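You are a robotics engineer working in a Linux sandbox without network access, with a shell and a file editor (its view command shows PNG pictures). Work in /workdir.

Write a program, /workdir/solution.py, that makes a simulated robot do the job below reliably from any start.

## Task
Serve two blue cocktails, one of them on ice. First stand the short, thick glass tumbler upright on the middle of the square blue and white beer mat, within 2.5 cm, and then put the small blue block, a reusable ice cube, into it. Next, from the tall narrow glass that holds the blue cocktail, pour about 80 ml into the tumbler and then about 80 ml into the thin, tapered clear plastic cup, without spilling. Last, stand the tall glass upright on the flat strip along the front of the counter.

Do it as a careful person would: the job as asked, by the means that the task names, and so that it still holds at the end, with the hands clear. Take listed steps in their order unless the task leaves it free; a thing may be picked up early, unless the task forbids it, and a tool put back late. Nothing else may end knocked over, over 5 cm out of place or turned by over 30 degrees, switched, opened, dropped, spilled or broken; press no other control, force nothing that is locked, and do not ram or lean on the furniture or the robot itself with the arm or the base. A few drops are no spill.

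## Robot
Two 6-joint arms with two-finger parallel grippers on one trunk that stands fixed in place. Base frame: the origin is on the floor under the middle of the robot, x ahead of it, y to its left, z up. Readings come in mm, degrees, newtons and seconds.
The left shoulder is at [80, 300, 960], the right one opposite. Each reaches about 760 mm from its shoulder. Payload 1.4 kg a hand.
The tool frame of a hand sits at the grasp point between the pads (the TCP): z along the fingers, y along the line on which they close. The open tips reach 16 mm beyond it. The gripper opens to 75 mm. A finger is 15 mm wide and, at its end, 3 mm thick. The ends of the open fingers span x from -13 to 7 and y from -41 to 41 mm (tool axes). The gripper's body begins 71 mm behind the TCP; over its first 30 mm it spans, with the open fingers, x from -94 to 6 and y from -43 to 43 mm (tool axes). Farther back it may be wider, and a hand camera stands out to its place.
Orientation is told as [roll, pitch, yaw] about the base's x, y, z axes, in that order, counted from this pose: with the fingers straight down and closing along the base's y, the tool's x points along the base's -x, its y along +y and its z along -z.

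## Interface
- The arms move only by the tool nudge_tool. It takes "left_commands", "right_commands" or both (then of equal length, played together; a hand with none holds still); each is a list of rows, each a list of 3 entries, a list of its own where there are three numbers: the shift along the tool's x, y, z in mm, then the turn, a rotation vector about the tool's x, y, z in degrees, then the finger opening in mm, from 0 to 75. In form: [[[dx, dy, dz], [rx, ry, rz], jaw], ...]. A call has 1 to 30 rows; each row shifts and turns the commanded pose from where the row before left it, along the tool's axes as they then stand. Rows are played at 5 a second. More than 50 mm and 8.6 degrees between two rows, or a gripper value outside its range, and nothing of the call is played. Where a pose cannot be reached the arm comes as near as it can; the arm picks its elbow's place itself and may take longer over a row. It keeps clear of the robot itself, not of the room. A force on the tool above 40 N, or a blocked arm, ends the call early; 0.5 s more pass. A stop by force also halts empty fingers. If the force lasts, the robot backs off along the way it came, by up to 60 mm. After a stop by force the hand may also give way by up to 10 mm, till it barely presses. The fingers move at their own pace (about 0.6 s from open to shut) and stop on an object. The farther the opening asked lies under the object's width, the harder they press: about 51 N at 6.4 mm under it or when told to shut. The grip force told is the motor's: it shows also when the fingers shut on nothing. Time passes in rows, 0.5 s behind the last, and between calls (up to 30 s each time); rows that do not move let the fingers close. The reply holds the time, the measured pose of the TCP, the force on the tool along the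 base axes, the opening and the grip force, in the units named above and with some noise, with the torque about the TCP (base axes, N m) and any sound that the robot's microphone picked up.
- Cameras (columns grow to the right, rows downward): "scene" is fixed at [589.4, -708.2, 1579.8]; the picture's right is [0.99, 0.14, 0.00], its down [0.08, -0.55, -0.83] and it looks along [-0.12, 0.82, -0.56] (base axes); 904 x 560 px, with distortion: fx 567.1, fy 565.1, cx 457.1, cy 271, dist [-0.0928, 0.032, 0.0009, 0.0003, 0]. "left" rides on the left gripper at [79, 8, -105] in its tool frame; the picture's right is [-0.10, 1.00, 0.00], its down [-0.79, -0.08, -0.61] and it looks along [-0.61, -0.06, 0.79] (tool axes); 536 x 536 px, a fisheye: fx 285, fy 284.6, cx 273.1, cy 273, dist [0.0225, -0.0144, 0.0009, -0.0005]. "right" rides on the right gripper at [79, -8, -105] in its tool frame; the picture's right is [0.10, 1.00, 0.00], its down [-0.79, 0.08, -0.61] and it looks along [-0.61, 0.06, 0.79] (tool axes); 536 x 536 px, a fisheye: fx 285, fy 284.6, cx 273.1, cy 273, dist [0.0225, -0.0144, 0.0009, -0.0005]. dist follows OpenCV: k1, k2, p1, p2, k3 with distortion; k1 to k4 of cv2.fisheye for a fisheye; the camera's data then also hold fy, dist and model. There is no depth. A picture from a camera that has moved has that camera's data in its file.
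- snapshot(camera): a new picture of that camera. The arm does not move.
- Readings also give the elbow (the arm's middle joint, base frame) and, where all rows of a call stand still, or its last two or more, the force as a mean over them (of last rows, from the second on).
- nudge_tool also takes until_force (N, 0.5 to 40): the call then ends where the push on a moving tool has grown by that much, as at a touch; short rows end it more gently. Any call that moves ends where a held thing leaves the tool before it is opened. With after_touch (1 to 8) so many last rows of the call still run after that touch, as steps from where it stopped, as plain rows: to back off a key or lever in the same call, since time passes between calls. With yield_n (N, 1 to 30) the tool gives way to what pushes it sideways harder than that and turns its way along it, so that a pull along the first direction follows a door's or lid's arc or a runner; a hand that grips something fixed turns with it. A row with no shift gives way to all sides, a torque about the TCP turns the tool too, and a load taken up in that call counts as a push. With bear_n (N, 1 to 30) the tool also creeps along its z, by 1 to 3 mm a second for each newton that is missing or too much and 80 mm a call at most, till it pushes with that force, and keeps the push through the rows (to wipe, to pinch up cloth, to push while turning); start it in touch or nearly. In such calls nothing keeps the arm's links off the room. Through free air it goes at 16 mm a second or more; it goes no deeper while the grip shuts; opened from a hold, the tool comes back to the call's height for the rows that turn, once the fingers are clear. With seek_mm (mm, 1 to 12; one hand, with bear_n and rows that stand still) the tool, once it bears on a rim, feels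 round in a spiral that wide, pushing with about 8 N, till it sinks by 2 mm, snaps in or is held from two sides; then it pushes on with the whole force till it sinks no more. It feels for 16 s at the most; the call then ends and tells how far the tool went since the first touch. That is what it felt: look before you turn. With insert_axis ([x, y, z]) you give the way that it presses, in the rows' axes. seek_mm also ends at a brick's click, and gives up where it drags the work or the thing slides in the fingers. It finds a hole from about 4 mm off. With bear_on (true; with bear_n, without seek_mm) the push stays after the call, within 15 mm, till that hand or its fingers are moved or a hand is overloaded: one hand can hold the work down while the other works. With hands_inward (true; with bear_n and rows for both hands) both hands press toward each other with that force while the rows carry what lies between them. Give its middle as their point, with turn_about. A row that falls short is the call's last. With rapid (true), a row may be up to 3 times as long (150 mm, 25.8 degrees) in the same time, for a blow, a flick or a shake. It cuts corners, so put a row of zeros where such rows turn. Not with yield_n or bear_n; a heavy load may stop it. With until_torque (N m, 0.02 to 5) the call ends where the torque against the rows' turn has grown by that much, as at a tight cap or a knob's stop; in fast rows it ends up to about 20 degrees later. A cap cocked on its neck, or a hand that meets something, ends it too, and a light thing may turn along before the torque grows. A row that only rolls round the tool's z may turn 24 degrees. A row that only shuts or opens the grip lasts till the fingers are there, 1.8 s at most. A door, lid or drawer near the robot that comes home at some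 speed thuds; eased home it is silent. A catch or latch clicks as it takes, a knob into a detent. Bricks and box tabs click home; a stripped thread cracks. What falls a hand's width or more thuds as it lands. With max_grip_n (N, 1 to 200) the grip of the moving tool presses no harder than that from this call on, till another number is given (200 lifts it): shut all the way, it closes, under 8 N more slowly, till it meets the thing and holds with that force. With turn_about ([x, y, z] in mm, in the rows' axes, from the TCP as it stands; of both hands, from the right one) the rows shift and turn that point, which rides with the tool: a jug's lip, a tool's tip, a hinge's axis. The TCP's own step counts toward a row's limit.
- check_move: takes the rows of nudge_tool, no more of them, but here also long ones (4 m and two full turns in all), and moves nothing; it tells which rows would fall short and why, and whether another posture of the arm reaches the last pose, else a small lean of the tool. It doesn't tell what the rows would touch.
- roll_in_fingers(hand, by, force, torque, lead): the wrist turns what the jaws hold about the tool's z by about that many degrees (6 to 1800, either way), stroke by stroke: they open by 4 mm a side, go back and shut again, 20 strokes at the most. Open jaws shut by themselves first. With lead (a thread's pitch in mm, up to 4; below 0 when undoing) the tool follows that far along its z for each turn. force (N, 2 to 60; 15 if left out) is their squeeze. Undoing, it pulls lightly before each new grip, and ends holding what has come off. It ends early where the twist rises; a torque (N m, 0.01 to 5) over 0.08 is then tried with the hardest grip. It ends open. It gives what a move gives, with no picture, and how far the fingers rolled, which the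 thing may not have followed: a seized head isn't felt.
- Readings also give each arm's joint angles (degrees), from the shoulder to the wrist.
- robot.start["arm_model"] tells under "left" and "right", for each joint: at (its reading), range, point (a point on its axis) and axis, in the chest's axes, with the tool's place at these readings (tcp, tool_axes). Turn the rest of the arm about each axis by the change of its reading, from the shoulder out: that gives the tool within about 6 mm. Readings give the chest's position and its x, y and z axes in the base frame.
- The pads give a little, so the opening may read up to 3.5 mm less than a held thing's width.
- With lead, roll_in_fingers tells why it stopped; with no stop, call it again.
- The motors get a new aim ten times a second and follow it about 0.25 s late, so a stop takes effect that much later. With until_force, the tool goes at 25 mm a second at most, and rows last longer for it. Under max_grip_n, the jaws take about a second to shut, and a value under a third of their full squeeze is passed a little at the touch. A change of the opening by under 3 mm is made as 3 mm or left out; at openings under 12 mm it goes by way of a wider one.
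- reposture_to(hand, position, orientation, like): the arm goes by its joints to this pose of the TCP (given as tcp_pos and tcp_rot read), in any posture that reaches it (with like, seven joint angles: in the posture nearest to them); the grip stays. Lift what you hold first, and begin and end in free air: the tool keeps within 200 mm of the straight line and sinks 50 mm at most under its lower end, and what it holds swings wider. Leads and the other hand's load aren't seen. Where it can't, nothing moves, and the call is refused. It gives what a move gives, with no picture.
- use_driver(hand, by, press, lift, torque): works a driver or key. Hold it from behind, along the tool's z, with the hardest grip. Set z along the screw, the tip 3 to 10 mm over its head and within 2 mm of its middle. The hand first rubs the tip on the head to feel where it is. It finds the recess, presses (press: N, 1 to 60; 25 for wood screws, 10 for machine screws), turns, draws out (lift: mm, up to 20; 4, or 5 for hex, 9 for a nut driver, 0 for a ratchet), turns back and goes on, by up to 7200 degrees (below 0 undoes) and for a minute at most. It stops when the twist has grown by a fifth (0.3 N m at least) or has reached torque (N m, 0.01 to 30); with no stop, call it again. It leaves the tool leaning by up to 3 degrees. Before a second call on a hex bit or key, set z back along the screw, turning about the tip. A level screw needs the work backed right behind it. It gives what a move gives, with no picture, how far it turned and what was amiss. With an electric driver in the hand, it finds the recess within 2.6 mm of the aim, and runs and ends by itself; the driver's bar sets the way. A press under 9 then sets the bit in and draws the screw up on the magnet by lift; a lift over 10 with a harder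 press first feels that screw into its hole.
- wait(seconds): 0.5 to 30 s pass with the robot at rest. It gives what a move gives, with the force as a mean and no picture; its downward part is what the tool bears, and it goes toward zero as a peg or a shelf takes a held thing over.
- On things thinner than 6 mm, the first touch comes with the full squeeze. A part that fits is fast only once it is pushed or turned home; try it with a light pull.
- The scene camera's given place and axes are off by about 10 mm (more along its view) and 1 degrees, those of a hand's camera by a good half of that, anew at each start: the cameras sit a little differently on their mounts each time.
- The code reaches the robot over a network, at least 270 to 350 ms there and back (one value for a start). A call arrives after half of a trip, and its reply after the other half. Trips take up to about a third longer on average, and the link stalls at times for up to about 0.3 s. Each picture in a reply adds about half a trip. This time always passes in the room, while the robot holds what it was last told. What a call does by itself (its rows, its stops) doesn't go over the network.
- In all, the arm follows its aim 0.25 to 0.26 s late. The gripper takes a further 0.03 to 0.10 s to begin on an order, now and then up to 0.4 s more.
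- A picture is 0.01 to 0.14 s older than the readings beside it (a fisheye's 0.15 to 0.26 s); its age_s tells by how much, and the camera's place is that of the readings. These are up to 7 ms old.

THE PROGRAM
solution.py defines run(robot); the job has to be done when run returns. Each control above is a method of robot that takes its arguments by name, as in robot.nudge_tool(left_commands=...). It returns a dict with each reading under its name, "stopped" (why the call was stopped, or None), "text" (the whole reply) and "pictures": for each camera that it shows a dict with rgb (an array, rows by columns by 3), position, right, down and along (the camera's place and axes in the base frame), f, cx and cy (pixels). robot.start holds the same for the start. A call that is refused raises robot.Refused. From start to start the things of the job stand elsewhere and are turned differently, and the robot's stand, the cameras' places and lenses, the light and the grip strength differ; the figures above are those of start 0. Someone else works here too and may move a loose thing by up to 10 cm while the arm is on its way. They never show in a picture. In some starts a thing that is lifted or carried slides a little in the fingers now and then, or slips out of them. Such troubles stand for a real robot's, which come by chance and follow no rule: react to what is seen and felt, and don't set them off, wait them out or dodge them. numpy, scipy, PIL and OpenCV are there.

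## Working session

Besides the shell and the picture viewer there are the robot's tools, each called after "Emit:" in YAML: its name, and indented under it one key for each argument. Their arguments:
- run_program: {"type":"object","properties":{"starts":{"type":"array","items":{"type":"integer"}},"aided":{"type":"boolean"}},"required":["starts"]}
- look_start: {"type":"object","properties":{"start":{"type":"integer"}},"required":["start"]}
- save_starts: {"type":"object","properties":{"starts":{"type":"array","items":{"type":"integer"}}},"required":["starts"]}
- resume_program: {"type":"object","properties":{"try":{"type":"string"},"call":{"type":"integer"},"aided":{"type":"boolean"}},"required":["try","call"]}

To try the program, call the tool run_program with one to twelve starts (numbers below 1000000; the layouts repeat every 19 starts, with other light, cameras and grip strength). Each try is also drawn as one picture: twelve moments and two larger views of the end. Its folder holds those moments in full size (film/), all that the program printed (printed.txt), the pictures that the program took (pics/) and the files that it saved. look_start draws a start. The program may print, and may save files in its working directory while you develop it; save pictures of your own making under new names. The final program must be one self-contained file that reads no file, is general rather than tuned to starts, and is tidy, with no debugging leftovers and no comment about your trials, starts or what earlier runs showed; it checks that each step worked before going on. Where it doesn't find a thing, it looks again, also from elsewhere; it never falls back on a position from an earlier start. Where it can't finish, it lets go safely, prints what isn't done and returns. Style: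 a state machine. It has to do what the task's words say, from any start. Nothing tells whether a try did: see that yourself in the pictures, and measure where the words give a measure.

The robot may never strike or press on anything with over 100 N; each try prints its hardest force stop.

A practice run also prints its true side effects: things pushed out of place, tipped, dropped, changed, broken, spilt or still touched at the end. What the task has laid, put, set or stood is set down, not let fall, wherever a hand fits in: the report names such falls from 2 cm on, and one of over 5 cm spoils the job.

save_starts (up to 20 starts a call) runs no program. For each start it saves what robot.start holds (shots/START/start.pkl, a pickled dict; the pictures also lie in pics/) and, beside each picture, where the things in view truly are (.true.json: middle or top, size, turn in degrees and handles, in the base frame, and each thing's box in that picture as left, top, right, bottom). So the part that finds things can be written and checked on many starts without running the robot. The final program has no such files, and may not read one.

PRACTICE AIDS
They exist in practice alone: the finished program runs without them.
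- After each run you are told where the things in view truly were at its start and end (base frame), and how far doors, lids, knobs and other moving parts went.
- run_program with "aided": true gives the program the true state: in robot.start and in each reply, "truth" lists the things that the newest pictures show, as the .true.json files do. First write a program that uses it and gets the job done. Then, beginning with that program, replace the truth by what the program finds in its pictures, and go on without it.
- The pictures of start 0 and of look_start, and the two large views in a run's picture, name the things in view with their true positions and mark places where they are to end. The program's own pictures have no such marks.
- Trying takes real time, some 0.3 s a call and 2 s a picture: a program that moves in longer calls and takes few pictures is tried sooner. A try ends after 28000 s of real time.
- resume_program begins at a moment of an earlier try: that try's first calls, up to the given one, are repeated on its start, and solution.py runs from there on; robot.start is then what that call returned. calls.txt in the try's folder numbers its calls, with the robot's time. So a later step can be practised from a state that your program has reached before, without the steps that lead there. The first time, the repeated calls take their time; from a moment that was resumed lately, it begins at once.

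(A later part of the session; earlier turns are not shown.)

```bash
cd /workdir; ls runs/028_start11016 runs/028_start11016/film; cat runs/028_start11016/calls.txt | cut -c1-260 | tail -62
```

```text
runs/028_start11016:
calls.txt
film
film.png
pics
printed.txt
solution.py

runs/028_start11016/film:
00_0s.png
01_14s.png
02_45s.png
03_65s.png
04_94s.png
05_110s.png
06_132s.png
07_157s.png
08_163s.png
09_170s.png
10_202s.png
11_228s.png
47 103.7 s snapshot
48 105.6 s nudge_tool
49 108.1 s nudge_tool
50 108.5 s snapshot
51 110.1 s wait
52 110.5 s snapshot
53 112.4 s nudge_tool
54 115.2 s nudge_tool
55 115.5 s snapshot
56 118.8 s nudge_tool
57 120.5 s nudge_tool
58 120.8 s snapshot
59 124.0 s nudge_tool
60 125.7 s nudge_tool
61 127.4 s nudge_tool
62 132.1 s nudge_tool
63 132.4 s snapshot
64 135.7 s nudge_tool
65 140.0 s nudge_tool
66 140.3 s snapshot
67 144.7 s nudge_tool
68 147.6 s nudge_tool
69 150.4 s nudge_tool
70 154.0 s nudge_tool
71 155.2 s reposture_to
72 156.5 s wait
73 156.9 s snapshot
74 158.6 s wait
75 159.0 s snapshot
76 160.7 s wait
77 161.1 s snapshot
78 162.9 s wait
79 163.2 s snapshot
80 164.9 s wait
81 165.4 s snapshot
82 167.1 s wait
83 167.4 s snapshot
84 169.2 s wait
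85 169.6 s snapshot
86 171.3 s wait
87 171.7 s snapshot
88 176.5 s nudge_tool
89 176.9 s snapshot
90 180.8 s nudge_tool
91 184.1 s nudge_tool
92 186.9 s nudge_tool
93 190.5 s nudge_tool
94 191.6 s reposture_to
95 194.9 s nudge_tool
96 195.3 s snapshot
97 199.0 s nudge_tool
98 202.3 s nudge_tool
99 205.0 s nudge_tool
100 208.8 s nudge_tool
101 209.9 s reposture_to
102 213.1 s nudge_tool
103 213.5 s snapshot
104 217.2 s nudge_tool
105 220.4 s nudge_tool
106 223.1 s nudge_tool
107 226.7 s nudge_tool
108 227.8 s reposture_to
```

View /workdir/runs/028_start11016/film.png

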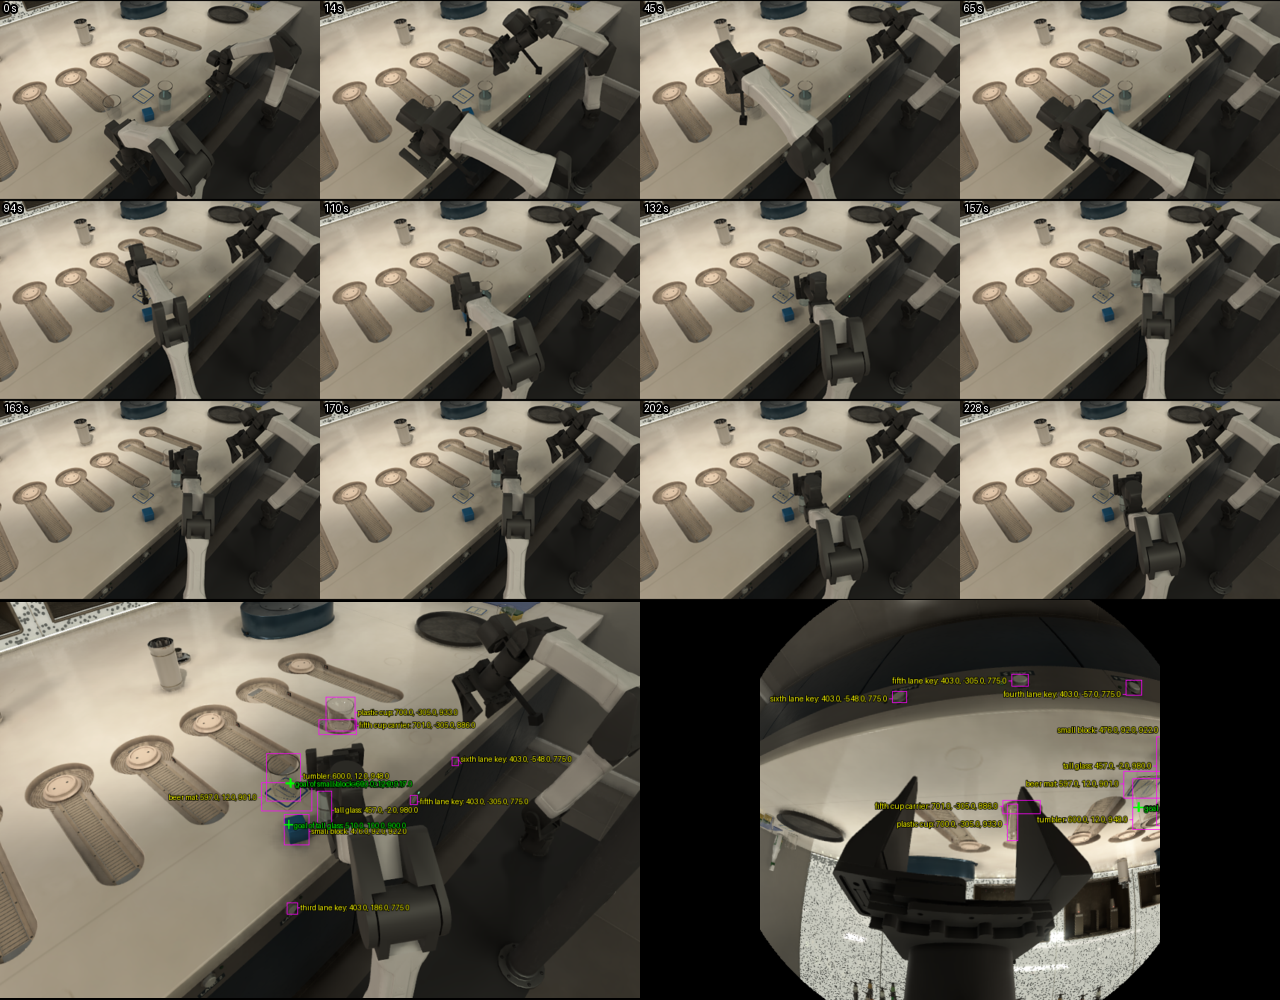

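```bash
cd /workdir; cat src/k_job.py
```

```text
# ---------------------------------------------------------------- the job

class Job:
    """The state machine. Each state is a method that returns the next state, or None at the end."""

    SERVING = 80.0   # ml
    STEPS, SETBACKS = 80, 10   # after so many of either, the job is given up

    def __init__(self, robot):
        self.robot, self.crew = robot, Crew(robot)
        self.world, self.planner = self.crew.world, self.crew.planner
        self.shifts = 0                             # how often a thing was moved to make room
        self.vain_searches = 0
        self.iced = self.glass_stood = False
        self.served = {"tumbler": 0.0, "cup": 0.0}  # ml
        self.volume = None                          # ml in the tall glass
        self.pour = None                            # the way to pour into the vessel that is next
        self.lag = 1.9                              # tilt that a pour needs beyond the reckoned one
        self.tipped = None                          # the steepest tilt of a pour that is not yet gauged

    def run(self):
        state, steps, setbacks = self.prepare, 0, 0
        while state and setbacks < self.SETBACKS + 3:
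            steps += 1
            try:
                state = state() if steps < self.STEPS and setbacks < self.SETBACKS else self.give_up()
            except (Setback, self.robot.Refused) as setback:
                print(f"Setback: {setback}")
                state, setbacks = self.recover, setbacks + 1
        for name, served in self.served.items():
            print(f"Poured into the {name}: {served:.0f} ml")
        for step in self.undone():
            print(f"Not done: {step}")

    # -- what is left to do

    def off_mat(self):
        """Whether the tumbler has to be stood on the mat; with the ice in it, only if it is near the limit."""
        places = self.world.places
        return (not {"tumbler", "mat"} <= places.keys()
                or flat_distance(places["tumbler"], places["mat"]) > (22 if self.iced else 17))

    def thirsty(self):
        return [name for name, served in self.served.items() if served < self.SERVING - 7]

    def undone(self):
        return (["standing the tumbler on the mat"] * self.off_mat()
                + ["putting the ice cube into the tumbler"] * (not self.iced)
                + [f"pouring into the {name}" for name in self.thirsty()]
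                + ["standing the tall glass on the strip"] * (not self.glass_stood))

    def choose(self):
        """The first step that isn't done."""
        load = self.crew.hand.load
        if self.world.confirmed != SHAPES.keys():
            return self.survey
        if load and load.name == "glass":
            if self.tipped is not None:
                return self.gauge_glass
            return self.aim_pour if self.iced and self.thirsty() else self.stand_glass
        if load:
            return self.place_tumbler if load.name == "tumbler" else self.lower_cube
        if not self.iced and "cube" not in self.world.places:
            return self.check_ice
        if self.off_mat():
            return self.take_tumbler
        if not self.iced:
            return self.take_cube
        return self.take_glass if self.thirsty() or not self.glass_stood else self.finish

    # -- states

    def prepare(self):
        for hand in self.crew.hands:
            position, axes = hand.aim
            hand.move([(at_height(position, max(position[2], 1000)), axes), self.crew.rest(hand)])
            hand.calibrate()
        return self.survey

    def survey(self):
        world, scene = self.world, self.crew.glance()
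        for name in ("glass", "tumbler", "mat", "cube", "cup"):
            if name not in world.confirmed and not self.crew.search(name, scene):
                print(f"The {name} can't be found")
                self.vain_searches += 1
                return self.survey if self.vain_searches < 3 else self.give_up
        if world.strip is None:
            world.strip = np.array([world.places[name][0] for name in ("glass", "tumbler", "mat", "cube")])
        return self.choose()

    def take(self, name, onward):
        """Picks a thing up or, where that can't be done, makes room for it."""
        self.crew.glance()
        if self.planner.grasp(self.crew.hands, name, onward):
            self.crew.pick(name, onward)
        else:
            self.make_room(name, onward)

    def make_room(self, name, onward):
        """Moves the tall glass away if that helps, or else the thing itself, if need be after its neighbours."""
        hands, planner, places = self.crew.hands, self.planner, self.world.places
        self.shifts += 1
        if self.shifts > 4:
            raise Setback(f"no room can be made for the {name}")
        if name != "glass":
            glass = places.pop("glass")
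            helps = planner.grasp(hands, name, onward)
            places["glass"] = glass
            if helps:
                return self.move_away("glass", name)
        for other in sorted(places.keys() - {name, "mat", "cup"}, key=lambda k: flat_distance(places[k], places[name])):
            spots = self.handy_spots(name, onward)
            if planner.grasp(hands, name, lambda hand, load: planner.placing(hand, load, spots)[1]):
                break
            self.move_away(other, name)
        self.crew.carry(name, self.handy_spots(name, onward))

    def handy_spots(self, name, onward):
        """Free places for a thing that both hands reach; if there are any, those from which the job can go on."""
        places, spots, handy = self.world.places, self.planner.free_spots(name, [-40, 0], np.arange(-150, 151, 30)), []
        place = places[name]
        for spot in spots:
            places[name] = np.r_[spot, place[3]]
            if self.planner.grasp(self.crew.hands, name, onward):
                handy.append(spot)
        places[name] = place
        return handy or spots

    def move_away(self, name, other):
        places = self.world.places
        spots = self.planner.free_spots(name, [0], np.arange(-480, 121 if name == "glass" else 361, 30))
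        self.crew.carry(name, [spot for spot in spots
                               if min(flat_distance(spot, places[k]) for k in (other, "mat")) > 200])

    def take_tumbler(self):
        self.take("tumbler", lambda hand, load: self.planner.placing(hand, load, [self.world.top("mat")])[1])
        return self.choose()

    def place_tumbler(self):
        """Stands the tumbler on the mat's middle or, at the end of the arm's reach, a little short of it."""
        crew, hand = self.crew, self.crew.hand
        crew.close_in("mat", lambda: raised(self.planner.placing(hand, hand.load, [self.world.top("mat")])[0], LIFT))
        middle = self.world.top("mat")
        for spot in middle - np.outer([0, 4, 8], heading(bearing(middle - hand.arm.base))):
            if self.planner.placing(hand, hand.load, [spot])[1] > 0:
                crew.stand_at([spot])
                crew.inspect("tumbler", hand.aim)
                return self.choose()
        return self.stand_aside

    def stand_aside(self):
        """Sets down a load that can't be brought to its place as it is held, to take it anew."""
        self.crew.stand_at(self.planner.free_spots(self.crew.hand.load.name, [-40, 0], np.arange(-240, 241, 30)))
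        return self.choose()

    def cube_placing(self, hand, load, tips=(0, 3, 6)):
        """The pose for the cube in the tumbler, and its comfort. Tipping the cube lets the arm reach farther."""
        feet, options = [self.world.top("tumbler") - 45 * UP], []
        for tip in tips:
            tipped = load._replace(axes=turn([0, tip, 0]) @ load.axes)
            pose, comfort = self.planner.placing(hand, tipped, feet, ["tumbler"])
            options.append((pose, min(comfort, 0.5) if tip else comfort))
        return max(options, key=lambda option: option[1])

    def take_cube(self):
        self.take("cube", lambda hand, load: self.cube_placing(hand, load, (0, 3))[1])
        return self.choose()

    def lower_cube(self):
        crew, hand = self.crew, self.crew.hand
        crew.find_seat(crew.close_in("tumbler", lambda: raised(self.cube_placing(hand, hand.load)[0], 65)))
        (_, axes), comfort = self.cube_placing(hand, hand.load)
        if comfort < -1.5:
            return self.stand_aside
        hover = self.world.top("tumbler") + 12 * UP - axes @ hand.load.foot, axes
        crew.go(raised(hover, 6))
        hand.move([hover], speed=40.0)
        hand.settle(1.5, 1.2)
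        opening = hand.load.width + 7
        depth = self.room_for_fingers(hover, opening)
        try:
            for share, tries in ((0.5, 1), (1.0, 0)):
                hand.move([raised(hover, -share * depth)], speed=35.0)
                crew.check_hold()
                if hand.error()[0][2] < -12:
                    raise Setback("the cube caught on the rim")
                hand.settle(2.0, 2.0, tries)
            hand.grip(opening)
            crew.unload()
        finally:
            hand.move([raised(hover, 6)], speed=60.0, weight=0.0, trim=np.zeros(6))
        hand.grip(OPENINGS["cube"])
        return self.check_ice

    def check_ice(self):
        """Looks whether the tumbler's inside is blue; if not, the cube has to be found again."""
        crew, pose = self.crew, self.crew.hand.aim
        for higher in (0, 50, 100):
            view = crew.inspect("tumbler", raised(pose, higher))
            inside = np.stack(combinations((-9, 0, 9), (-9, 0, 9), (28, 38, 48)), 1)
            pixels = view.project(self.world.places["tumbler"][None, :3] + inside)
            if np.mean(view.sees(pixels) & (sample(view.channels["blue"], pixels) > 0.15)) > 0.6:
                self.iced = True
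                self.world.confirmed.add("cube")
                break
        else:
            self.world.forget("cube")
        return self.choose()

    def room_for_fingers(self, pose, opening):
        """How far the tool can sink from a pose before the fingers meet the tumbler's rim or the cube its floor."""
        layers = FINGER.reshape(-1, 6, 3)
        points = np.linspace(layers[:-1], layers[1:], 12).reshape(-1, 3)
        points = posed(both_fingers(points, opening), *pose) - self.world.top("tumbler")
        to_floor = (pose[0] + pose[1] @ self.crew.hand.load.foot)[2] - COUNTER - 18
        return min(points[np.hypot(points[:, 0], points[:, 1]) > 35.5, 2].min(), to_floor)

    def take_glass(self):
        def onward(hand, load):
            comforts = [self.planner.pour(hand, load, name)[1] for name in self.thirsty()] + [10]
            return min(comforts[0], max(min(comforts), 1))

        self.take("glass", onward)
        self.glass_stood = False
        return self.choose()

    def aim_pour(self):
        """Plans the next pour and makes sure that its vessel stands where the plan has it."""
        hand, target = self.crew.hand, self.thirsty()[0]
        self.pour, comfort = self.planner.pour(hand, hand.load, target)
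        if comfort <= 0:
            return self.stand_glass
        self.crew.inspect(target, self.beside_vessel())
        return self.gauge_glass if self.pour.holds(self.world) else self.aim_pour

    def beside_vessel(self):
        positions, axes = self.pour.poses(self.world, self.crew.hand.load, np.zeros(1))
        return positions[0], axes[0]

    def gauge_glass(self):
        """Before and after each pour: how the glass sits in the fingers and how much has left it."""
        hand, target, poured = self.crew.hand, self.pour.target, self.tipped is not None
        seat, volume = hand.load.axes, self.read_level()
        if volume is None and not poured:
            return self.stand_glass
        if volume is None:
            volume = self.likely_volume()[1]
        if poured or self.served[target]:
            self.served[target] += self.volume - volume
        if poured:
            change = np.clip(self.tipped - brimming_tilt(volume), -3, 7) - self.lag
            trust = np.interp(np.linalg.norm(turn_vector(seat.T @ hand.load.axes)), [0.8, 2.2], [0.6, 0])
            self.lag += trust * (change if self.volume - volume > 6 else max(change, 0))
        self.volume, self.tipped, self.crew.weights["glass"] = volume, None, glass_weight(volume)
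        if poured or target not in self.thirsty() or not self.pour.holds(self.world):
            return self.choose()
        if hand.holds_badly() or (hand.load.slid() > 6 and not floor_shows(hand)):
            return self.stand_glass
        return self.tip_glass

    def read_level(self):
        """The ml in the glass, or None. A reading counts if it is as expected or agrees with one from elsewhere."""
        crew, hand, readings = self.crew, self.crew.hand, []
        for higher in (0, 35, 70, 105):
            crew.go(self.planner.above(hand, self.beside_vessel(), higher))
            view = crew.observe()[0]
            if not crew.find_seat(view):
                continue
            bounds, expected = self.likely_volume()
            volume, score = CloseUp(hand.in_tool_axes(view)).volume(hand.load, UP @ hand.pose()[1], bounds, expected)
            if score < 0.42:
                continue
            alike = [reading for reading in readings if abs(reading - volume) < 6]
            if alike or expected is not None and abs(volume - expected) < 8:
                return np.mean([volume, *alike])
            readings.append(volume)
        return None

    def likely_volume(self):
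        """The bounds of what the glass can hold now, and what it most likely holds."""
        if self.volume is None:
            return (120, 320), None
        if self.tipped is None:
            return (self.volume - 20, self.volume + 20), self.volume
        left = min(self.volume, capacity(max(self.tipped - self.lag, 1)))
        return (left - 35, self.volume + 12), left

    def tip_glass(self):
        """Tips the glass briskly to the brink, checks its seat there, then tips it slowly on and back.

        The first pour into a vessel stays well short of a serving.
        """
        crew, hand, served = self.crew, self.crew.hand, self.served[self.pour.target]
        portion = self.SERVING - served - (28 if served < 25 else 0)
        tilt = min(brimming_tilt(self.volume - portion) + self.lag, 87)

        def sweep(end, rate, **options):
            start = hand.load.tilt(hand.aim[1])
            tilts = np.linspace(start, end, 2 + int(abs(end - start) / 4))[1:]
            hand.move(list(zip(*self.pour.poses(self.world, hand.load, tilts))), 110.0, rate, **options)
            crew.check_hold()

        crew.go(self.beside_vessel())
        trim = hand.trim
        try:
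            sweep(brimming_tilt(self.volume) + self.lag - 6, 22.0)
            hand.settle(3.0, 1.0, tries=2)
            crew.find_seat(hand.look(), 0.62, sideways=0.25)   # tipped, its inner wall can pass for the outer one
            if not hand.holds_badly():
                sweep(tilt, 4.0, weight=glass_weight(self.volume - portion))
                hand.reading = self.robot.wait(seconds=2.0)
        finally:
            self.tipped = hand.load.tilt(hand.pose()[1])
            sweep(0, 25.0, trim=trim)
        return self.gauge_glass

    def stand_glass(self):
        crew = self.crew
        crew.glance()
        crew.stand_at(self.planner.free_spots("glass", [-20, 0, 20], np.arange(-480, 241, 30)))
        crew.inspect("glass", crew.hand.aim)
        self.glass_stood = not self.thirsty()
        return self.choose()

    def finish(self):
        self.crew.park()
        self.crew.glance()
        return self.choose() if self.off_mat() else None

    def recover(self):
        """After a setback: if the load is gone, lifts the hand clear and looks for it."""
        crew, hand = self.crew, self.crew.hand
        hand.reading = self.robot.wait(seconds=0.5)
        if hand.lost_load():
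            name = hand.load.name
            if name != "cube":   # the cube is first sought in the tumbler
                self.world.forget(name)
            crew.unload()
            hand.move([self.planner.above(hand, hand.aim, 40)], speed=60.0, weight=0.0, trim=np.zeros(6))
            hand.grip(OPENINGS[name])
        return self.choose()

    def give_up(self):
        crew, load = self.crew, self.crew.hand.load
        self.world.confirmed = set(SHAPES)
        if load and not crew.hand.lost_load():
            crew.stand_at([crew.origin], -np.inf)
        crew.unload()
        crew.park()


def run(robot):
    Job(robot).run()
```

```bash
cd /workdir; cat src/j_crew.py
```

```text
# ---------------------------------------------------------------- looking, taking and setting down

class Crew:
    """The two hands and the scene camera, with what they do for more than one step of the job."""

    HELD_WIDTHS = {"tumbler": (SHUT, 14.0), "cube": (39.0, 50.0), "glass": (55.0, 67.0)}
    FAINT, CLEAR = 0.55, 0.72   # how well a thing must show where it is expected, and elsewhere

    def __init__(self, robot):
        self.hands = [Hand(robot, "left", 1), Hand(robot, "right", -1)]
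        self.scene = SceneCamera(robot)
        self.world = Map([self.scene, *self.hands])
        self.planner = Planner(self.world)
        self.hand = self.hands[1]   # the one at work; the other is parked
        self.weights = {name: shape.weight for name, shape in SHAPES.items()}
        self.origin = None          # where its load stood

    # -- going about

    @staticmethod
    def rest(hand):
        return np.array([311.0, 367.0 * hand.side, 1075.0]), attitude(15 * hand.side, 25)

    def go(self, pose):
        hand = self.hand
        if np.linalg.norm(pose[0] - hand.aim[0]) + 100 * np.linalg.norm(pose[1] - hand.aim[1]) < 0.5:
            return
        if hand.load:
            hand.move(self.planner.route(hand, pose), 110.0, 25.0, weight=self.weights[hand.load.name])
            self.check_hold()
        else:
            hand.move(self.planner.route(hand, pose), 170.0, 35.0, weight=0.0, trim=np.zeros(6))

    def park(self):
        self.go(self.rest(self.hand))

    def use(self, hand):
        if hand is not self.hand:
            self.park()
            self.hand = hand

    # -- looking

    def sightings(self, view, name, region, expected=None):
        """Where a thing may show in a region of a view, the likeliest first, but not where another one stands."""
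        places, shape, clean = self.world.places, SHAPES[name], copy.copy(view)
        others = places.keys() - {name, "mat"}
        clean.usable = view.usable.copy()
        for other in others - {"cube"}:
            ring = view.project(places[other][:3] + SHAPES[other].outline(None)[0])
            cv2.polylines(clean.usable, [np.rint(ring).astype(np.int32)], True, 0, 5)
            if name == "mat":
                clean.hide(view.project(places[other][:3] + 0.9 * SHAPES[other].hull()), 0)

        def has_room(place):
            return all(flat_distance(place, places[k]) > shape.radius + SHAPES[k].radius - 22 for k in others)

        lifts, leeway = (shape.lifts, 30) if view.fisheye else ((0,), 55 if shape.height < 50 else 35)
        return [sighting for sighting in find(clean, shape, region, lifts, leeway, expected)
                if name == "mat" or has_room(sighting.place)]

    def accept(self, view, name, sightings, least):
        """Enters the first sighting on the map that shows well enough and can be true. Returns whether one did."""
        return any(sighting.score >= least and self.world.absorb(view, name, sighting) for sighting in sightings)

    def spot(self, view, name, region, least, expected=None):
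        return self.accept(view, name, self.sightings(view, name, region, expected), least)

    def update(self, view, name):
        """Seeks a thing where the map has it, then farther off. Returns whether it was found."""
        place = self.world.places[name].copy()
        return (self.spot(view, name, around(place, min(25 + 2 * self.world.doubt(name), 70)), self.FAINT, place)
                or self.spot(view, name, around(place, 130), self.CLEAR))

    def glance(self):
        """Brings the map up to date from the scene camera. The cup is too faint for that."""
        view = self.scene.look()
        for name in SHAPES:
            if name != "cup" and name in self.world.places:
                self.update(view, name)
            elif name != "cup" and name not in self.world.confirmed:
                self.spot(view, name, WORK_AREA, 0.6)
        return view

    def observe(self, wanted=None):
        """Takes a picture with the hand at work and notes all that shows well. Returns it and the names found."""
        hand, world, found = self.hand, self.world, set()
        world.loosen(hand, 0.12)
        view = hand.look()
        position, axes = hand.pose()
        for name in [name for name in SHAPES if name in world.places]:
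            shape = SHAPES[name]
            share, distance, slope = self.planner.sights(hand, position[None], axes[None], name, world.places[name])
            shows = share > 0.6 and distance < shape.farthest_view - 10 and slope > shape.lowest_view
            if (shows or name == wanted) and self.update(view, name):
                found.add(name)
        world.confirmed |= found
        return view, found

    def inspect(self, name, near):
        """Looks at a thing from about a pose and, if it doesn't show, again from elsewhere. Returns the view."""
        for higher in (0, 70, 140):
            pose, cost = self.planner.vantage(self.hand, name, self.world.places[name], raised(near, higher))
            if cost < np.inf:
                self.go(pose)
                view, found = self.observe(name)
                if name in found:
                    return view
            self.glance()
        self.world.forget(name)
        raise Setback(f"the {name} can't be seen where it stood")

    def close_in(self, name, near):
        """Looks at a thing from about the pose that near() gives for it, till it is found where it was."""
        for _ in range(4):
            before = self.world.top(name)
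            view = self.inspect(name, near())
            if flat_distance(before, self.world.top(name)) < 25:
                return view
        raise Setback(f"the {name} doesn't stay put")

    def search(self, name, scene):
        """Looks for a thing where the map has it, where the scene camera suggests, then all over. True if found."""
        shape, world, looked = SHAPES[name], self.world, []
        level = COUNTER + shape.foot
        guesses = [world.places[name].copy()] if name in world.places else []
        guesses += shape.candidates(scene, WORK_AREA, np.array([level]), 3)
        guesses += list(np.stack(combinations((690, 480), (-200, 0, 200, -400, 400), [level], [0]), 1))
        for guess in guesses:
            if all(flat_distance(guess, done) > 70 for done in looked):
                looked.append(guess)
                if self.look_for(name, guess):
                    world.confirmed.add(name)
                    return True
        return False

    def look_for(self, name, guess):
        """Looks towards a place, and again from elsewhere while a thing shows faintly. Returns whether it is found."""
        for higher in (0, 50, 50):
            options = [(*self.planner.vantage(hand, name, guess, raised(hand.aim, higher)), hand)
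                       for hand in ([self.hand] if self.hand.load else self.hands)]
            pose, cost, hand = min(options, key=lambda option: option[1] + (option[2] is not self.hand))
            if cost == np.inf:
                break
            self.use(hand)
            self.go(pose)
            view, found = self.observe()
            if name in found:
                return True
            self.world.forget(name)
            sightings = self.sightings(view, name, WORK_AREA)
            if self.accept(view, name, sightings, self.CLEAR):
                return True
            if not sightings or sightings[0].score < self.FAINT:
                break
            guess = np.r_[sightings[0].place[:2], guess[2], sightings[0].place[3]]
        return False

    # -- taking and setting down

    def check_hold(self):
        if self.hand.lost_load():
            raise Setback(f"the {self.hand.load.name} slipped out")

    def find_seat(self, view, least=0.53, **options):
        """Notes how the load sits in the fingers, from a view of the hand's camera. Returns whether it showed."""
        hand = self.hand
        view = hand.masked(hand.in_tool_axes(view), hand.width(), None)
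        load, score = SEATS[hand.load.name](view, hand.load, **options)
        if score > least:
            hand.load, hand.centre = load, load.centre()
        return score > least

    def choose_grasp(self, hands, name, onward):
        grasp = self.planner.grasp(hands, name, onward)
        if not grasp:
            raise Setback(f"the {name} can't be taken")
        return grasp

    def last_look(self, name):
        """Where a thing just before the open fingers stands, or None if it isn't about where the map has it."""
        hand, place = self.hand, self.world.places[name]
        if name == "glass":
            view, (position, axes) = hand.in_tool_axes(hand.look()), hand.pose()
            load = Load(name, (place[:3] - position) @ axes, axes.T, GLASS_PITCH)
            load, score = CloseUp(view).locate(load, np.array([4, 6, 6, 2, 2.0]))
            seen = position + axes @ (load.foot + GLASS_GRIP * load.axes[:, 2])
            return np.r_[seen[:2], place[2:]] if score > 0.52 else None
        view, found = self.observe()
        if name not in found and fit(view, SHAPES[name], self.world.places[name]).score < 0.4:
            return None
        return self.world.places[name]

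    def approach(self, name, onward):
        """Brings a hand to where it is ready to take a thing, and makes sure of the thing. Returns the grasp."""
        def ready():
            grasp = self.choose_grasp(self.hands, name, onward)
            self.use(grasp.hand)
            grasp.hand.grip(OPENINGS[name])
            return grasp.ready

        for _ in range(3):
            self.close_in(name, ready)
            grasp, planned = self.choose_grasp([self.hand], name, onward), self.world.top(name)
            self.go(grasp.ready)
            self.hand.settle()
            place = self.last_look(name)
            if place is not None and flat_distance(place, planned) < 12:
                self.world.places[name] = place
                return grasp._replace(pose=(grasp.pose[0] + self.world.top(name) - planned, grasp.pose[1]))
        raise Setback(f"the {name} doesn't show before the fingers")

    def pick(self, name, onward):
        """Takes a thing and lifts it, with a grasp from which the job can go on (see Planner.grasp)."""
        grasp, world = self.approach(name, onward), self.world
        hand, (narrowest, widest) = grasp.hand, self.HELD_WIDTHS[name]
        try:
            hand.move([grasp.pose], speed=60.0)
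            hand.settle(tries=2)
            position, axes = hand.pose()
            width = hand.grip(0.0)
            if not narrowest < width < widest:
                raise Setback(f"the fingers missed the {name}")
        except Setback:
            hand.grip(OPENINGS[name])
            hand.move([grasp.ready], speed=60.0)
            raise
        foot = (world.places[name][:3] - position) @ axes
        foot[1] = grasp.load.foot[1]
        hand.load = grasp.load._replace(foot=foot, width=width, seat=foot)
        hand.centre = hand.load.centre()
        self.origin = world.places.pop(name)[:3]
        world.loosen(hand, 0.2)
        hand.move([raised(grasp.pose, LIFT)], speed=30.0, weight=self.weights[name])
        self.check_hold()
        shows = self.find_seat(hand.look())
        if hand.holds_badly() or (name == "glass" and not shows):
            pose = self.origin - axes @ hand.load.foot, axes
            self.let_go(self.feel_down(pose) if name == "glass" else pose)
            raise Setback(f"the {name} slid in the fingers")
        hand.settle(4.0, 2.0, tries=2)

    def stand_at(self, spots, least=0.0):
        """Stands the load on the handiest of some spots, if that is comfortable enough."""
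        hand = self.hand
        pose, comfort = self.planner.placing(hand, hand.load, spots)
        if comfort < least:
            raise Setback(f"there is no place for the {hand.load.name}")
        spot = pose[0] + pose[1] @ hand.load.foot
        self.go(raised(pose, LIFT))
        self.find_seat(hand.look())
        axes = hand.load.upright(bearing(pose[1][:, 1]) - 90)
        pose = spot - axes @ hand.load.foot, axes
        for height, tries in ((LIFT, 2), (6, 1)):
            hand.move([raised(pose, height)], speed=40.0)
            hand.settle(3.0, 1.5, tries)
        self.let_go(pose)

    def carry(self, name, spots):
        """Moves a thing to the handiest of some spots."""
        self.pick(name, lambda hand, load: self.planner.placing(hand, load, spots)[1])
        self.stand_at(spots)

    def feel_down(self, pose):
        """Lowers a load that may hang lower than it seems towards a pose. Returns the pose at which it stands."""
        hand = self.hand
        while hand.aim[0][2] > pose[0][2]:
            before = hand.pose()[0][2]
            hand.move([raised(hand.aim, -12)], speed=40.0)
            self.check_hold()
            height = hand.pose()[0][2]
            if height > max(before - 4, hand.aim[0][2] + 18):
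                return at_height(pose[0], height), pose[1]
        return pose

    def let_go(self, pose):
        """Lowers the load onto the counter, on which it stands at this pose of the tool, opens and draws back."""
        hand, name = self.hand, self.hand.load.name
        hand.move([raised(pose, -6)], speed=15.0, weight=0.0, trim=np.zeros(6))
        self.check_hold()
        position, axes = hand.pose()
        hand.grip(OPENINGS[name])
        self.world.put(name, np.r_[position + axes @ hand.load.foot, bearing(axes @ hand.load.axes[:, 0])], 6.0)
        self.unload()
        hand.move([(position, axes), (position + retreat(name, axes), axes)], speed=60.0)

    def unload(self):
        self.hand.load = None
        self.world.loosen(self.hand, 0.2)
```

```bash
cd /workdir; cat src/f_hand.py src/e_arm.py; cat dev/mk.sh; ls dev
```

```text
# ---------------------------------------------------------------- hands

SHUT = 0.8   # fingers that read less than this hold nothing


def blend(poses, marks, at):
    """Poses in between a list of poses that are reached at the given marks."""
    positions, axes = (np.array(part) for part in zip(*poses))
    leg = np.clip(np.searchsorted(marks, at) - 1, 0, len(poses) - 2)
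    share = ((at - marks[leg]) / (marks[leg + 1] - marks[leg]))[:, None]
    turns = Rotation.from_matrix(np.swapaxes(axes[:-1], 1, 2) @ axes[1:]).as_rotvec()
    return (positions[leg] + share * (positions[leg + 1] - positions[leg]),
            axes[leg] @ Rotation.from_rotvec(share * turns[leg]).as_matrix())


def timing(poses, speed, rate):
    """When each of a list of poses is reached, at `speed` mm and `rate` degrees a unit of time."""
    legs = [max(np.linalg.norm(b[0] - a[0]) / speed, np.linalg.norm(turn_vector(a[1].T @ b[1])) / rate, 1e-6)
            for a, b in zip(poses, poses[1:])]
    return np.r_[0, np.cumsum(legs)]


def raised(pose, by):
    return pose[0] + by * UP, pose[1]


class Load(NamedTuple):
    """A thing in the fingers."""
    name: str
    foot: np.ndarray         # the middle of its foot, in tool axes
    axes: np.ndarray         # its own axes, in tool axes
    pitch: float             # the tool's pitch at which it is about upright
    width: float = 0.0       # the opening as read when it was taken
    seat: np.ndarray = None  # its foot when it was taken

    def hull(self):
        return posed(SHAPES[self.name].hull(), self.foot, self.axes)

    def centre(self):
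        return self.foot + 0.36 * SHAPES[self.name].height * self.axes[:, 2]

    def slid(self):
        return float(np.linalg.norm(self.foot - self.seat))

    def lean(self):
        """The turn that would right it while the tool is at its pitch and points along x."""
        return np.degrees(np.cross(attitude(0, self.pitch) @ self.axes[:, 2], UP))

    def upright(self, azimuth):
        """The tool's axes at which it is upright, with the fingers towards `azimuth`."""
        return attitude(azimuth, 0) @ FINGERS_DOWN @ turn(self.lean()) @ attitude(0, self.pitch)

    def tilt(self, axes):
        """How far it is from upright while the tool has these axes."""
        return float(np.degrees(np.arccos(np.clip(axes[2] @ self.axes[:, 2], -1, 1))))


class Hand:
    """One arm with its gripper and camera. Poses are true ones; the arm's flaws are made up for in here.

    Its offsets are the true joint angles less the read ones, followed by a shift of the whole arm.
    """

    ROW = 0.2   # seconds
    HOP = np.outer([0.25, 0.5, 0.75, 1, 0.75, 0.48, 0.25, 0.09, 0], [0, -1.6, -1.6, -1.6, 0, 0])
    doubt = np.diag([1.0, 1.0, 1.2, 3.0, 3.0, 2.5, 5.0, 5.0, 4.0]) ** 2
    noise = np.array([1.5, 1.5, 0.6])

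    def __init__(self, robot, name, side):
        self.robot, self.name, self.side, self.reading = robot, name, side, robot.start
        self.arm = Arm(robot.start["arm_model"][name], np.array(robot.start["chest position"]), side)
        self.offsets = np.zeros(9)
        self.trim = np.zeros(6)   # joint angles that are added to the command against friction
        self.load, self.weight, self.centre = None, 0.0, np.zeros(3)
        self.opening = 75.0
        self.aim = self.command = position, axes = self.read_pose()
        self.blank = view = View(robot.start["pictures"][name])
        self.stated_mount = self.mount = (view.position - position) @ axes, axes.T @ view.axes

    # -- where it is

    def read_pose(self):
        rotation = Rotation.from_euler("xyz", self.reading[self.name + "_tcp_rot"], degrees=True)
        return np.array(self.reading[self.name + "_tcp_pos"], float), rotation.as_matrix() @ FINGERS_DOWN

    def true_pose(self, read, offsets):
        position, axes = self.arm.pose(self.arm.posture(*read)[0] + offsets[:6])
        return position + offsets[6:], axes

    def pose(self):
        return self.true_pose(self.read_pose(), self.offsets)

    def angles(self, positions, axes):
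        """The joint angles that are read at true poses."""
        return self.arm.posture(positions - self.offsets[6:], axes)[0] - self.offsets[:6]

    def correct(self, offsets):
        self.aim = self.true_pose(self.arm.pose(self.angles(*self.aim)), offsets)
        self.offsets = offsets

    def width(self):
        return self.reading[self.name + "_grip_width"]

    def lost_load(self):
        return bool(self.load) and self.width() < SHUT

    def holds_badly(self):
        """Whether the load has slid far in the fingers or is about to slip off them."""
        return self.load.slid() > 18 or abs(self.width() - self.load.width) > min(0.3 * self.load.width, 4)

    def error(self):
        """Shift and turn from where the tool is to where it should be."""
        position, axes = self.pose()
        return self.aim[0] - position, turn_vector(self.aim[1] @ axes.T)

    # -- what it can do

    def ease(self, positions, axes, load):
        angles = self.angles(positions, axes)
        if load:
            angles = angles - self.arm.give(positions, axes, SHAPES[load.name].weight, load.centre())
        return self.arm.ease(angles)

    def body(self, positions, axes, opening):
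        """Middles and radii of balls that stand for the gripper and the forearm, at many poses."""
        points = np.concatenate([both_fingers(FINGER, opening), PALM])
        joints = self.arm.posture(positions, axes)[1]
        elbow, bend = joints[..., 2:3, :], joints[..., 3:4, :]
        forearm = elbow + np.linspace(0, 1, 5)[:, None] * (bend - elbow)
        middles = np.concatenate([posed(np.concatenate([points, BALLS[:, :3]]), positions, axes), forearm], -2)
        return middles, np.r_[np.zeros(len(points)), BALLS[:, 3], np.full(5, 45.0)]

    # -- moving

    def commands(self, positions, axes, weights, trims):
        angles = self.angles(positions, axes) + trims - self.arm.give(positions, axes, weights, self.centre)
        return self.arm.pose(self.arm.within_range(angles))

    def play(self, positions, axes):
        """Commands poses, one a row. Returns why the arm didn't follow, or None."""
        poses = [self.command, *zip(positions, axes)]
        rows = [[((b[0] - a[0]) @ a[1]).tolist(), turn_vector(a[1].T @ b[1]).tolist(), float(self.opening)]
                for a, b in zip(poses, poses[1:])]
        self.reading = self.robot.nudge_tool(**{self.name + "_commands": rows})
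        self.command = poses[-1]
        trouble = self.reading["stopped"] or next((key for key in self.reading if "out of reach" in key), None)
        if trouble:
            self.stay()
        return trouble

    def stay(self):
        """Commands the pose where the tool is outright, as a stop leaves the arm with a command of its own."""
        self.aim, self.trim = self.pose(), np.zeros(6)
        self.command = position, axes = self.commands(*self.aim, self.weight, self.trim)
        orientation = Rotation.from_matrix(axes @ FINGERS_DOWN).as_euler("xyz", degrees=True)
        self.reading = self.robot.reposture_to(hand=self.name, position=position.tolist(),
                                               orientation=orientation.tolist(),
                                               like=list(self.reading[self.name + "_joint angles"]))

    def move(self, poses, speed=150.0, rate=30.0, weight=None, trim=None):
        """Goes smoothly through poses while the borne weight and the trim change to the given ones.

        With a heavy load, each call ends in a small hop: coming from above, friction takes from the arm's sag
        instead of adding to it, and the arm isn't taken for blocked.
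        """
        poses = [self.aim, *poses]
        marks = timing(poses, speed * self.ROW, rate * self.ROW)
        weights = np.array([self.weight, self.weight if weight is None else weight])
        trims = np.array([self.trim, self.trim if trim is None else trim])
        length = max(marks[-1] + np.abs(trims[1] - trims[0]).max() / 2 + abs(weights[1] - weights[0]), 1.0)
        calls = int(np.ceil(length / 22))
        count = int(np.ceil(length / calls)) + 3
        paces = np.minimum(np.minimum(np.arange(count), np.arange(count)[::-1]) + 1, 4.0)
        for call in range(calls):
            shares = (call + np.cumsum(np.r_[paces, np.zeros(5)]) / paces.sum()) / calls
            positions, axes = blend(poses, marks, shares * marks[-1])
            weight, trim = np.interp(shares, [0, 1], weights), trims[0] + shares[:, None] * (trims[1] - trims[0])
            hop = weight[-1] > 3 and self.load and self.load.tilt(axes[-1]) < 30
            if hop:
                trim[-len(self.HOP):] += self.HOP
            rows = slice(None if hop else count)
            trouble = self.play(*self.commands(positions[rows], axes[rows], weight[rows], trim[rows]))
            if trouble:
                raise Setback(f"the {self.name} hand was stopped: {trouble}")
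            self.aim, self.weight, self.trim = (positions[-1], axes[-1]), weight[-1], trim[-1]

    def settle(self, shift=2.0, angle=1.5, tries=3):
        """Trims the command till the tool is at its aim."""
        for _ in range(tries):
            off, turned = self.error()
            if np.linalg.norm(off) < shift and np.linalg.norm(turned) < angle:
                break
            lag = self.angles(*self.aim) - self.angles(*self.pose())
            self.move([self.aim], trim=np.clip(self.trim + lag, -6, 6))

    def grip(self, opening):
        """Opens or shuts the fingers, after a stop once more. Returns the opening as read."""
        self.opening = opening
        if self.play([self.command[0]], [self.command[1]]):
            self.play([self.command[0]], [self.command[1]])
        return self.width()

    # -- looking

    def camera(self, view, offsets):
        position, axes = self.true_pose(view.read_pose, offsets)
        return position + axes @ self.mount[0], axes @ self.mount[1]

    def pixels(self, points):
        """Where points given in tool axes show in the hand's pictures."""
        return self.blank.lens((points - self.mount[0]) @ self.mount[1])

    def masked(self, view, opening, load):
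        """A copy of a view of this hand's camera in which the gripper and a load are left out."""
        view = copy.copy(view)
        view.usable = self.blank.usable.copy()
        parts = np.split(both_fingers(FINGER, opening), 2) + [PALM] + ([load.hull()] if load else [])
        for part in parts:
            view.hide(self.pixels(part))
        return view

    def look(self):
        """A new view from the hand's camera."""
        view = View(self.robot.snapshot(camera=self.name)["pictures"][self.name])
        axes = view.axes @ self.stated_mount[1].T
        view.eye, view.read_pose = self, (view.position - axes @ self.stated_mount[0], axes)
        view.position, view.axes = self.camera(view, self.offsets)
        return self.masked(view, self.width(), self.load)

    def in_tool_axes(self, view):
        """A copy of a view of this hand's camera that is posed in tool axes and has nothing left out."""
        view = copy.copy(view)
        (view.position, view.axes), view.usable = self.mount, self.blank.usable.copy()
        return view

    def calibrate(self):
        """Finds how the camera sits on its mount. Returns whether the fingers showed well enough."""
        self.mount = self.stated_mount
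        shift, twist, score = find_mount(self.in_tool_axes(self.look()), self.width())
        if score > 0.5:
            self.mount = self.mount[0] + shift, self.mount[1] @ twist
        return score > 0.5


# ---------------------------------------------------------------- arms

class Arm:
    """Closed-form kinematics of one arm, for many tool poses at once."""

    STIFFNESS = np.array([80.0, 80.0, 90.0, 10.0, 10.0, 10.0]) * 1000   # N mm per radian, of each joint

    def __init__(self, model, chest, side):
        joints = [i for i, axis in enumerate(model["axis"]) if np.any(axis)]
        points, axes = np.array(model["point"])[joints] + chest, np.array(model["axis"])[joints]
        wrist = points[4] + axes[4] * ((points[5] - points[4]) @ axes[4])
        tcp, tool = np.array(model["tcp"]) + chest, np.array(model["tool_axes"]).T
        self.side = side
        self.base = at_height(points[0], points[1][2])
        self.links = np.linalg.norm(np.diff([self.base, points[1], points[2], points[3], wrist], axis=0), axis=1)
        self.wrist = (wrist - tcp) @ tool
        self.limits = np.array(model["range"], float)[joints]
        self.zero = np.zeros(6)
        self.zero = np.array(model["at"])[joints] - self.posture(tcp, tool)[0]
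        self.limits[2, 0] = self.zero[2] + 12   # keeps the elbow from straightening

    def posture(self, position, axes):
        """Joint angles, points on the joints' axes, and those axes. Too far a pose gives a stretched arm."""
        offset, upper, fore, drop = self.links
        wrist = position + axes @ self.wrist
        out = unit((wrist - self.base) * [1, 1, 0])
        left, finger, closing = np.cross(UP, out), axes[..., 2], axes[..., 1]
        down = unit(finger - left * dot(finger, left)[..., None])
        shoulder, bend = self.base + offset * out, wrist - drop * down
        span = np.linalg.norm(bend - shoulder, axis=-1)

        def from_vertical(vector):
            return np.arctan2(dot(vector, out), vector[..., 2]) % (2 * np.pi)

        def corner(a, b, opposite):
            return np.arccos(np.clip((a * a + b * b - opposite * opposite) / (2 * a * b), -1, 1))

        lean, flex = from_vertical(bend - shoulder) - corner(upper, span, fore), np.pi - corner(upper, fore, span)
        elbow = shoulder + upper * (np.sin(lean)[..., None] * out + np.cos(lean)[..., None] * UP)
        hinge = np.cross(down, left)
        angles = np.degrees(np.stack([
            -self.side * np.arctan2(out[..., 1], out[..., 0]), lean, flex, from_vertical(down) - lean - flex,
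            self.side * np.arcsin(np.clip(dot(finger, left), -1, 1)),
            -self.side * np.arctan2(dot(closing, hinge), dot(closing, np.cross(hinge, finger)))], -1))
        points = np.stack([self.base + 0 * wrist, shoulder, elbow, bend, wrist, wrist], -2)
        lines = np.stack([-self.side * UP + 0 * wrist, left, left, left, self.side * hinge, -self.side * finger], -2)
        return angles + self.zero, points, lines

    def ease(self, angles):
        """How far joint angles lie inside the arm's range; below 0 they are out of reach."""
        return np.minimum(angles - self.limits[:, 0], self.limits[:, 1] - angles).min(-1)

    def within_range(self, angles):
        """The nearest angles that the arm can take. Too straight an elbow is bent at the cost of reach alone."""
        missing = np.maximum(self.limits[2, 0] - angles[..., 2:3], 0)
        return np.clip(angles + missing * [0, -0.5, 1, -0.5, 0, 0], *self.limits.T)

    def pose(self, angles):
        """Position and axes of the tool at these joint angles."""
        offset, upper, fore, drop = self.links
        swing, lean, flex, bend, fold, roll = np.moveaxis(np.radians(angles - self.zero)[..., None], -2, 0)
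        out = heading(-self.side * np.degrees(swing[..., 0]))
        left = np.cross(UP, out)
        first, second, down = (np.sin(a) * out + np.cos(a) * UP for a in (lean, lean + flex, lean + flex + bend))
        finger, hinge = np.cos(fold) * down + np.sin(self.side * fold) * left, np.cross(down, left)
        closing = np.cos(roll) * np.cross(hinge, finger) - np.sin(self.side * roll) * hinge
        axes = np.stack([np.cross(closing, finger), closing, finger], -1)
        return self.base + offset * out + upper * first + fore * second + drop * down - axes @ self.wrist, axes

    def give(self, position, axes, weight, centre):
        """How far each joint gives way under a weight (N) that hangs at `centre` (tool axes)."""
        _, points, lines = self.posture(position, axes)
        levers = np.cross(lines, (position + axes @ centre)[..., None, :] - points)[..., 2]
        return np.degrees(-np.asarray(weight)[..., None] * levers / self.STIFFNESS)
#!/bin/bash
cd /workdir; cat src/*.py dev/devlog.py dev/$1.py > solution.py; python3 -m py_compile solution.py
base0.py
brink.py
brink2.py
bundle.py
calls.py
cam.py
carry.py
carry2.py
cdata.py
cmpseat.py
devlog.py
e1.py
e2.py
e3.py
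e4.py
e5.py
e6.py
e7.py
e8.py
e9.py
ends.py
fake.py
farseat.py
fingerfit.py
fuzz.py
fz_lost.py
gdata.py
kin.py
mk.sh
mont.py
near.py
near2.py
notes.sh
reach.py
reach2.py
replay.py
replay2.py
rs.py
runv.py
show.py
showlev.py
showseat.py
side.py
tchain.py
tcube.py
tcup.py
tcup2.py
tcup3.py
tcup4.py
tcup5.py
tcup6.py
tcup7.py
tcup8.py
tcupvol.py
tfit.py
tgap.py
thand.py
theld.py
tice.py
tlev.py
tlev2.py
tnear.py
tpitch.py
tplan.py
tpose.py
tpour.py
tpre.py
tprof.py
truepose.py
tscan.py
tscene.py
tscore.py
tseat.py
tseat2.py
tseat3.py
tseat4.py
tseat5.py
tstiff.py
ttip.py
tunwrap.py
util.py
```

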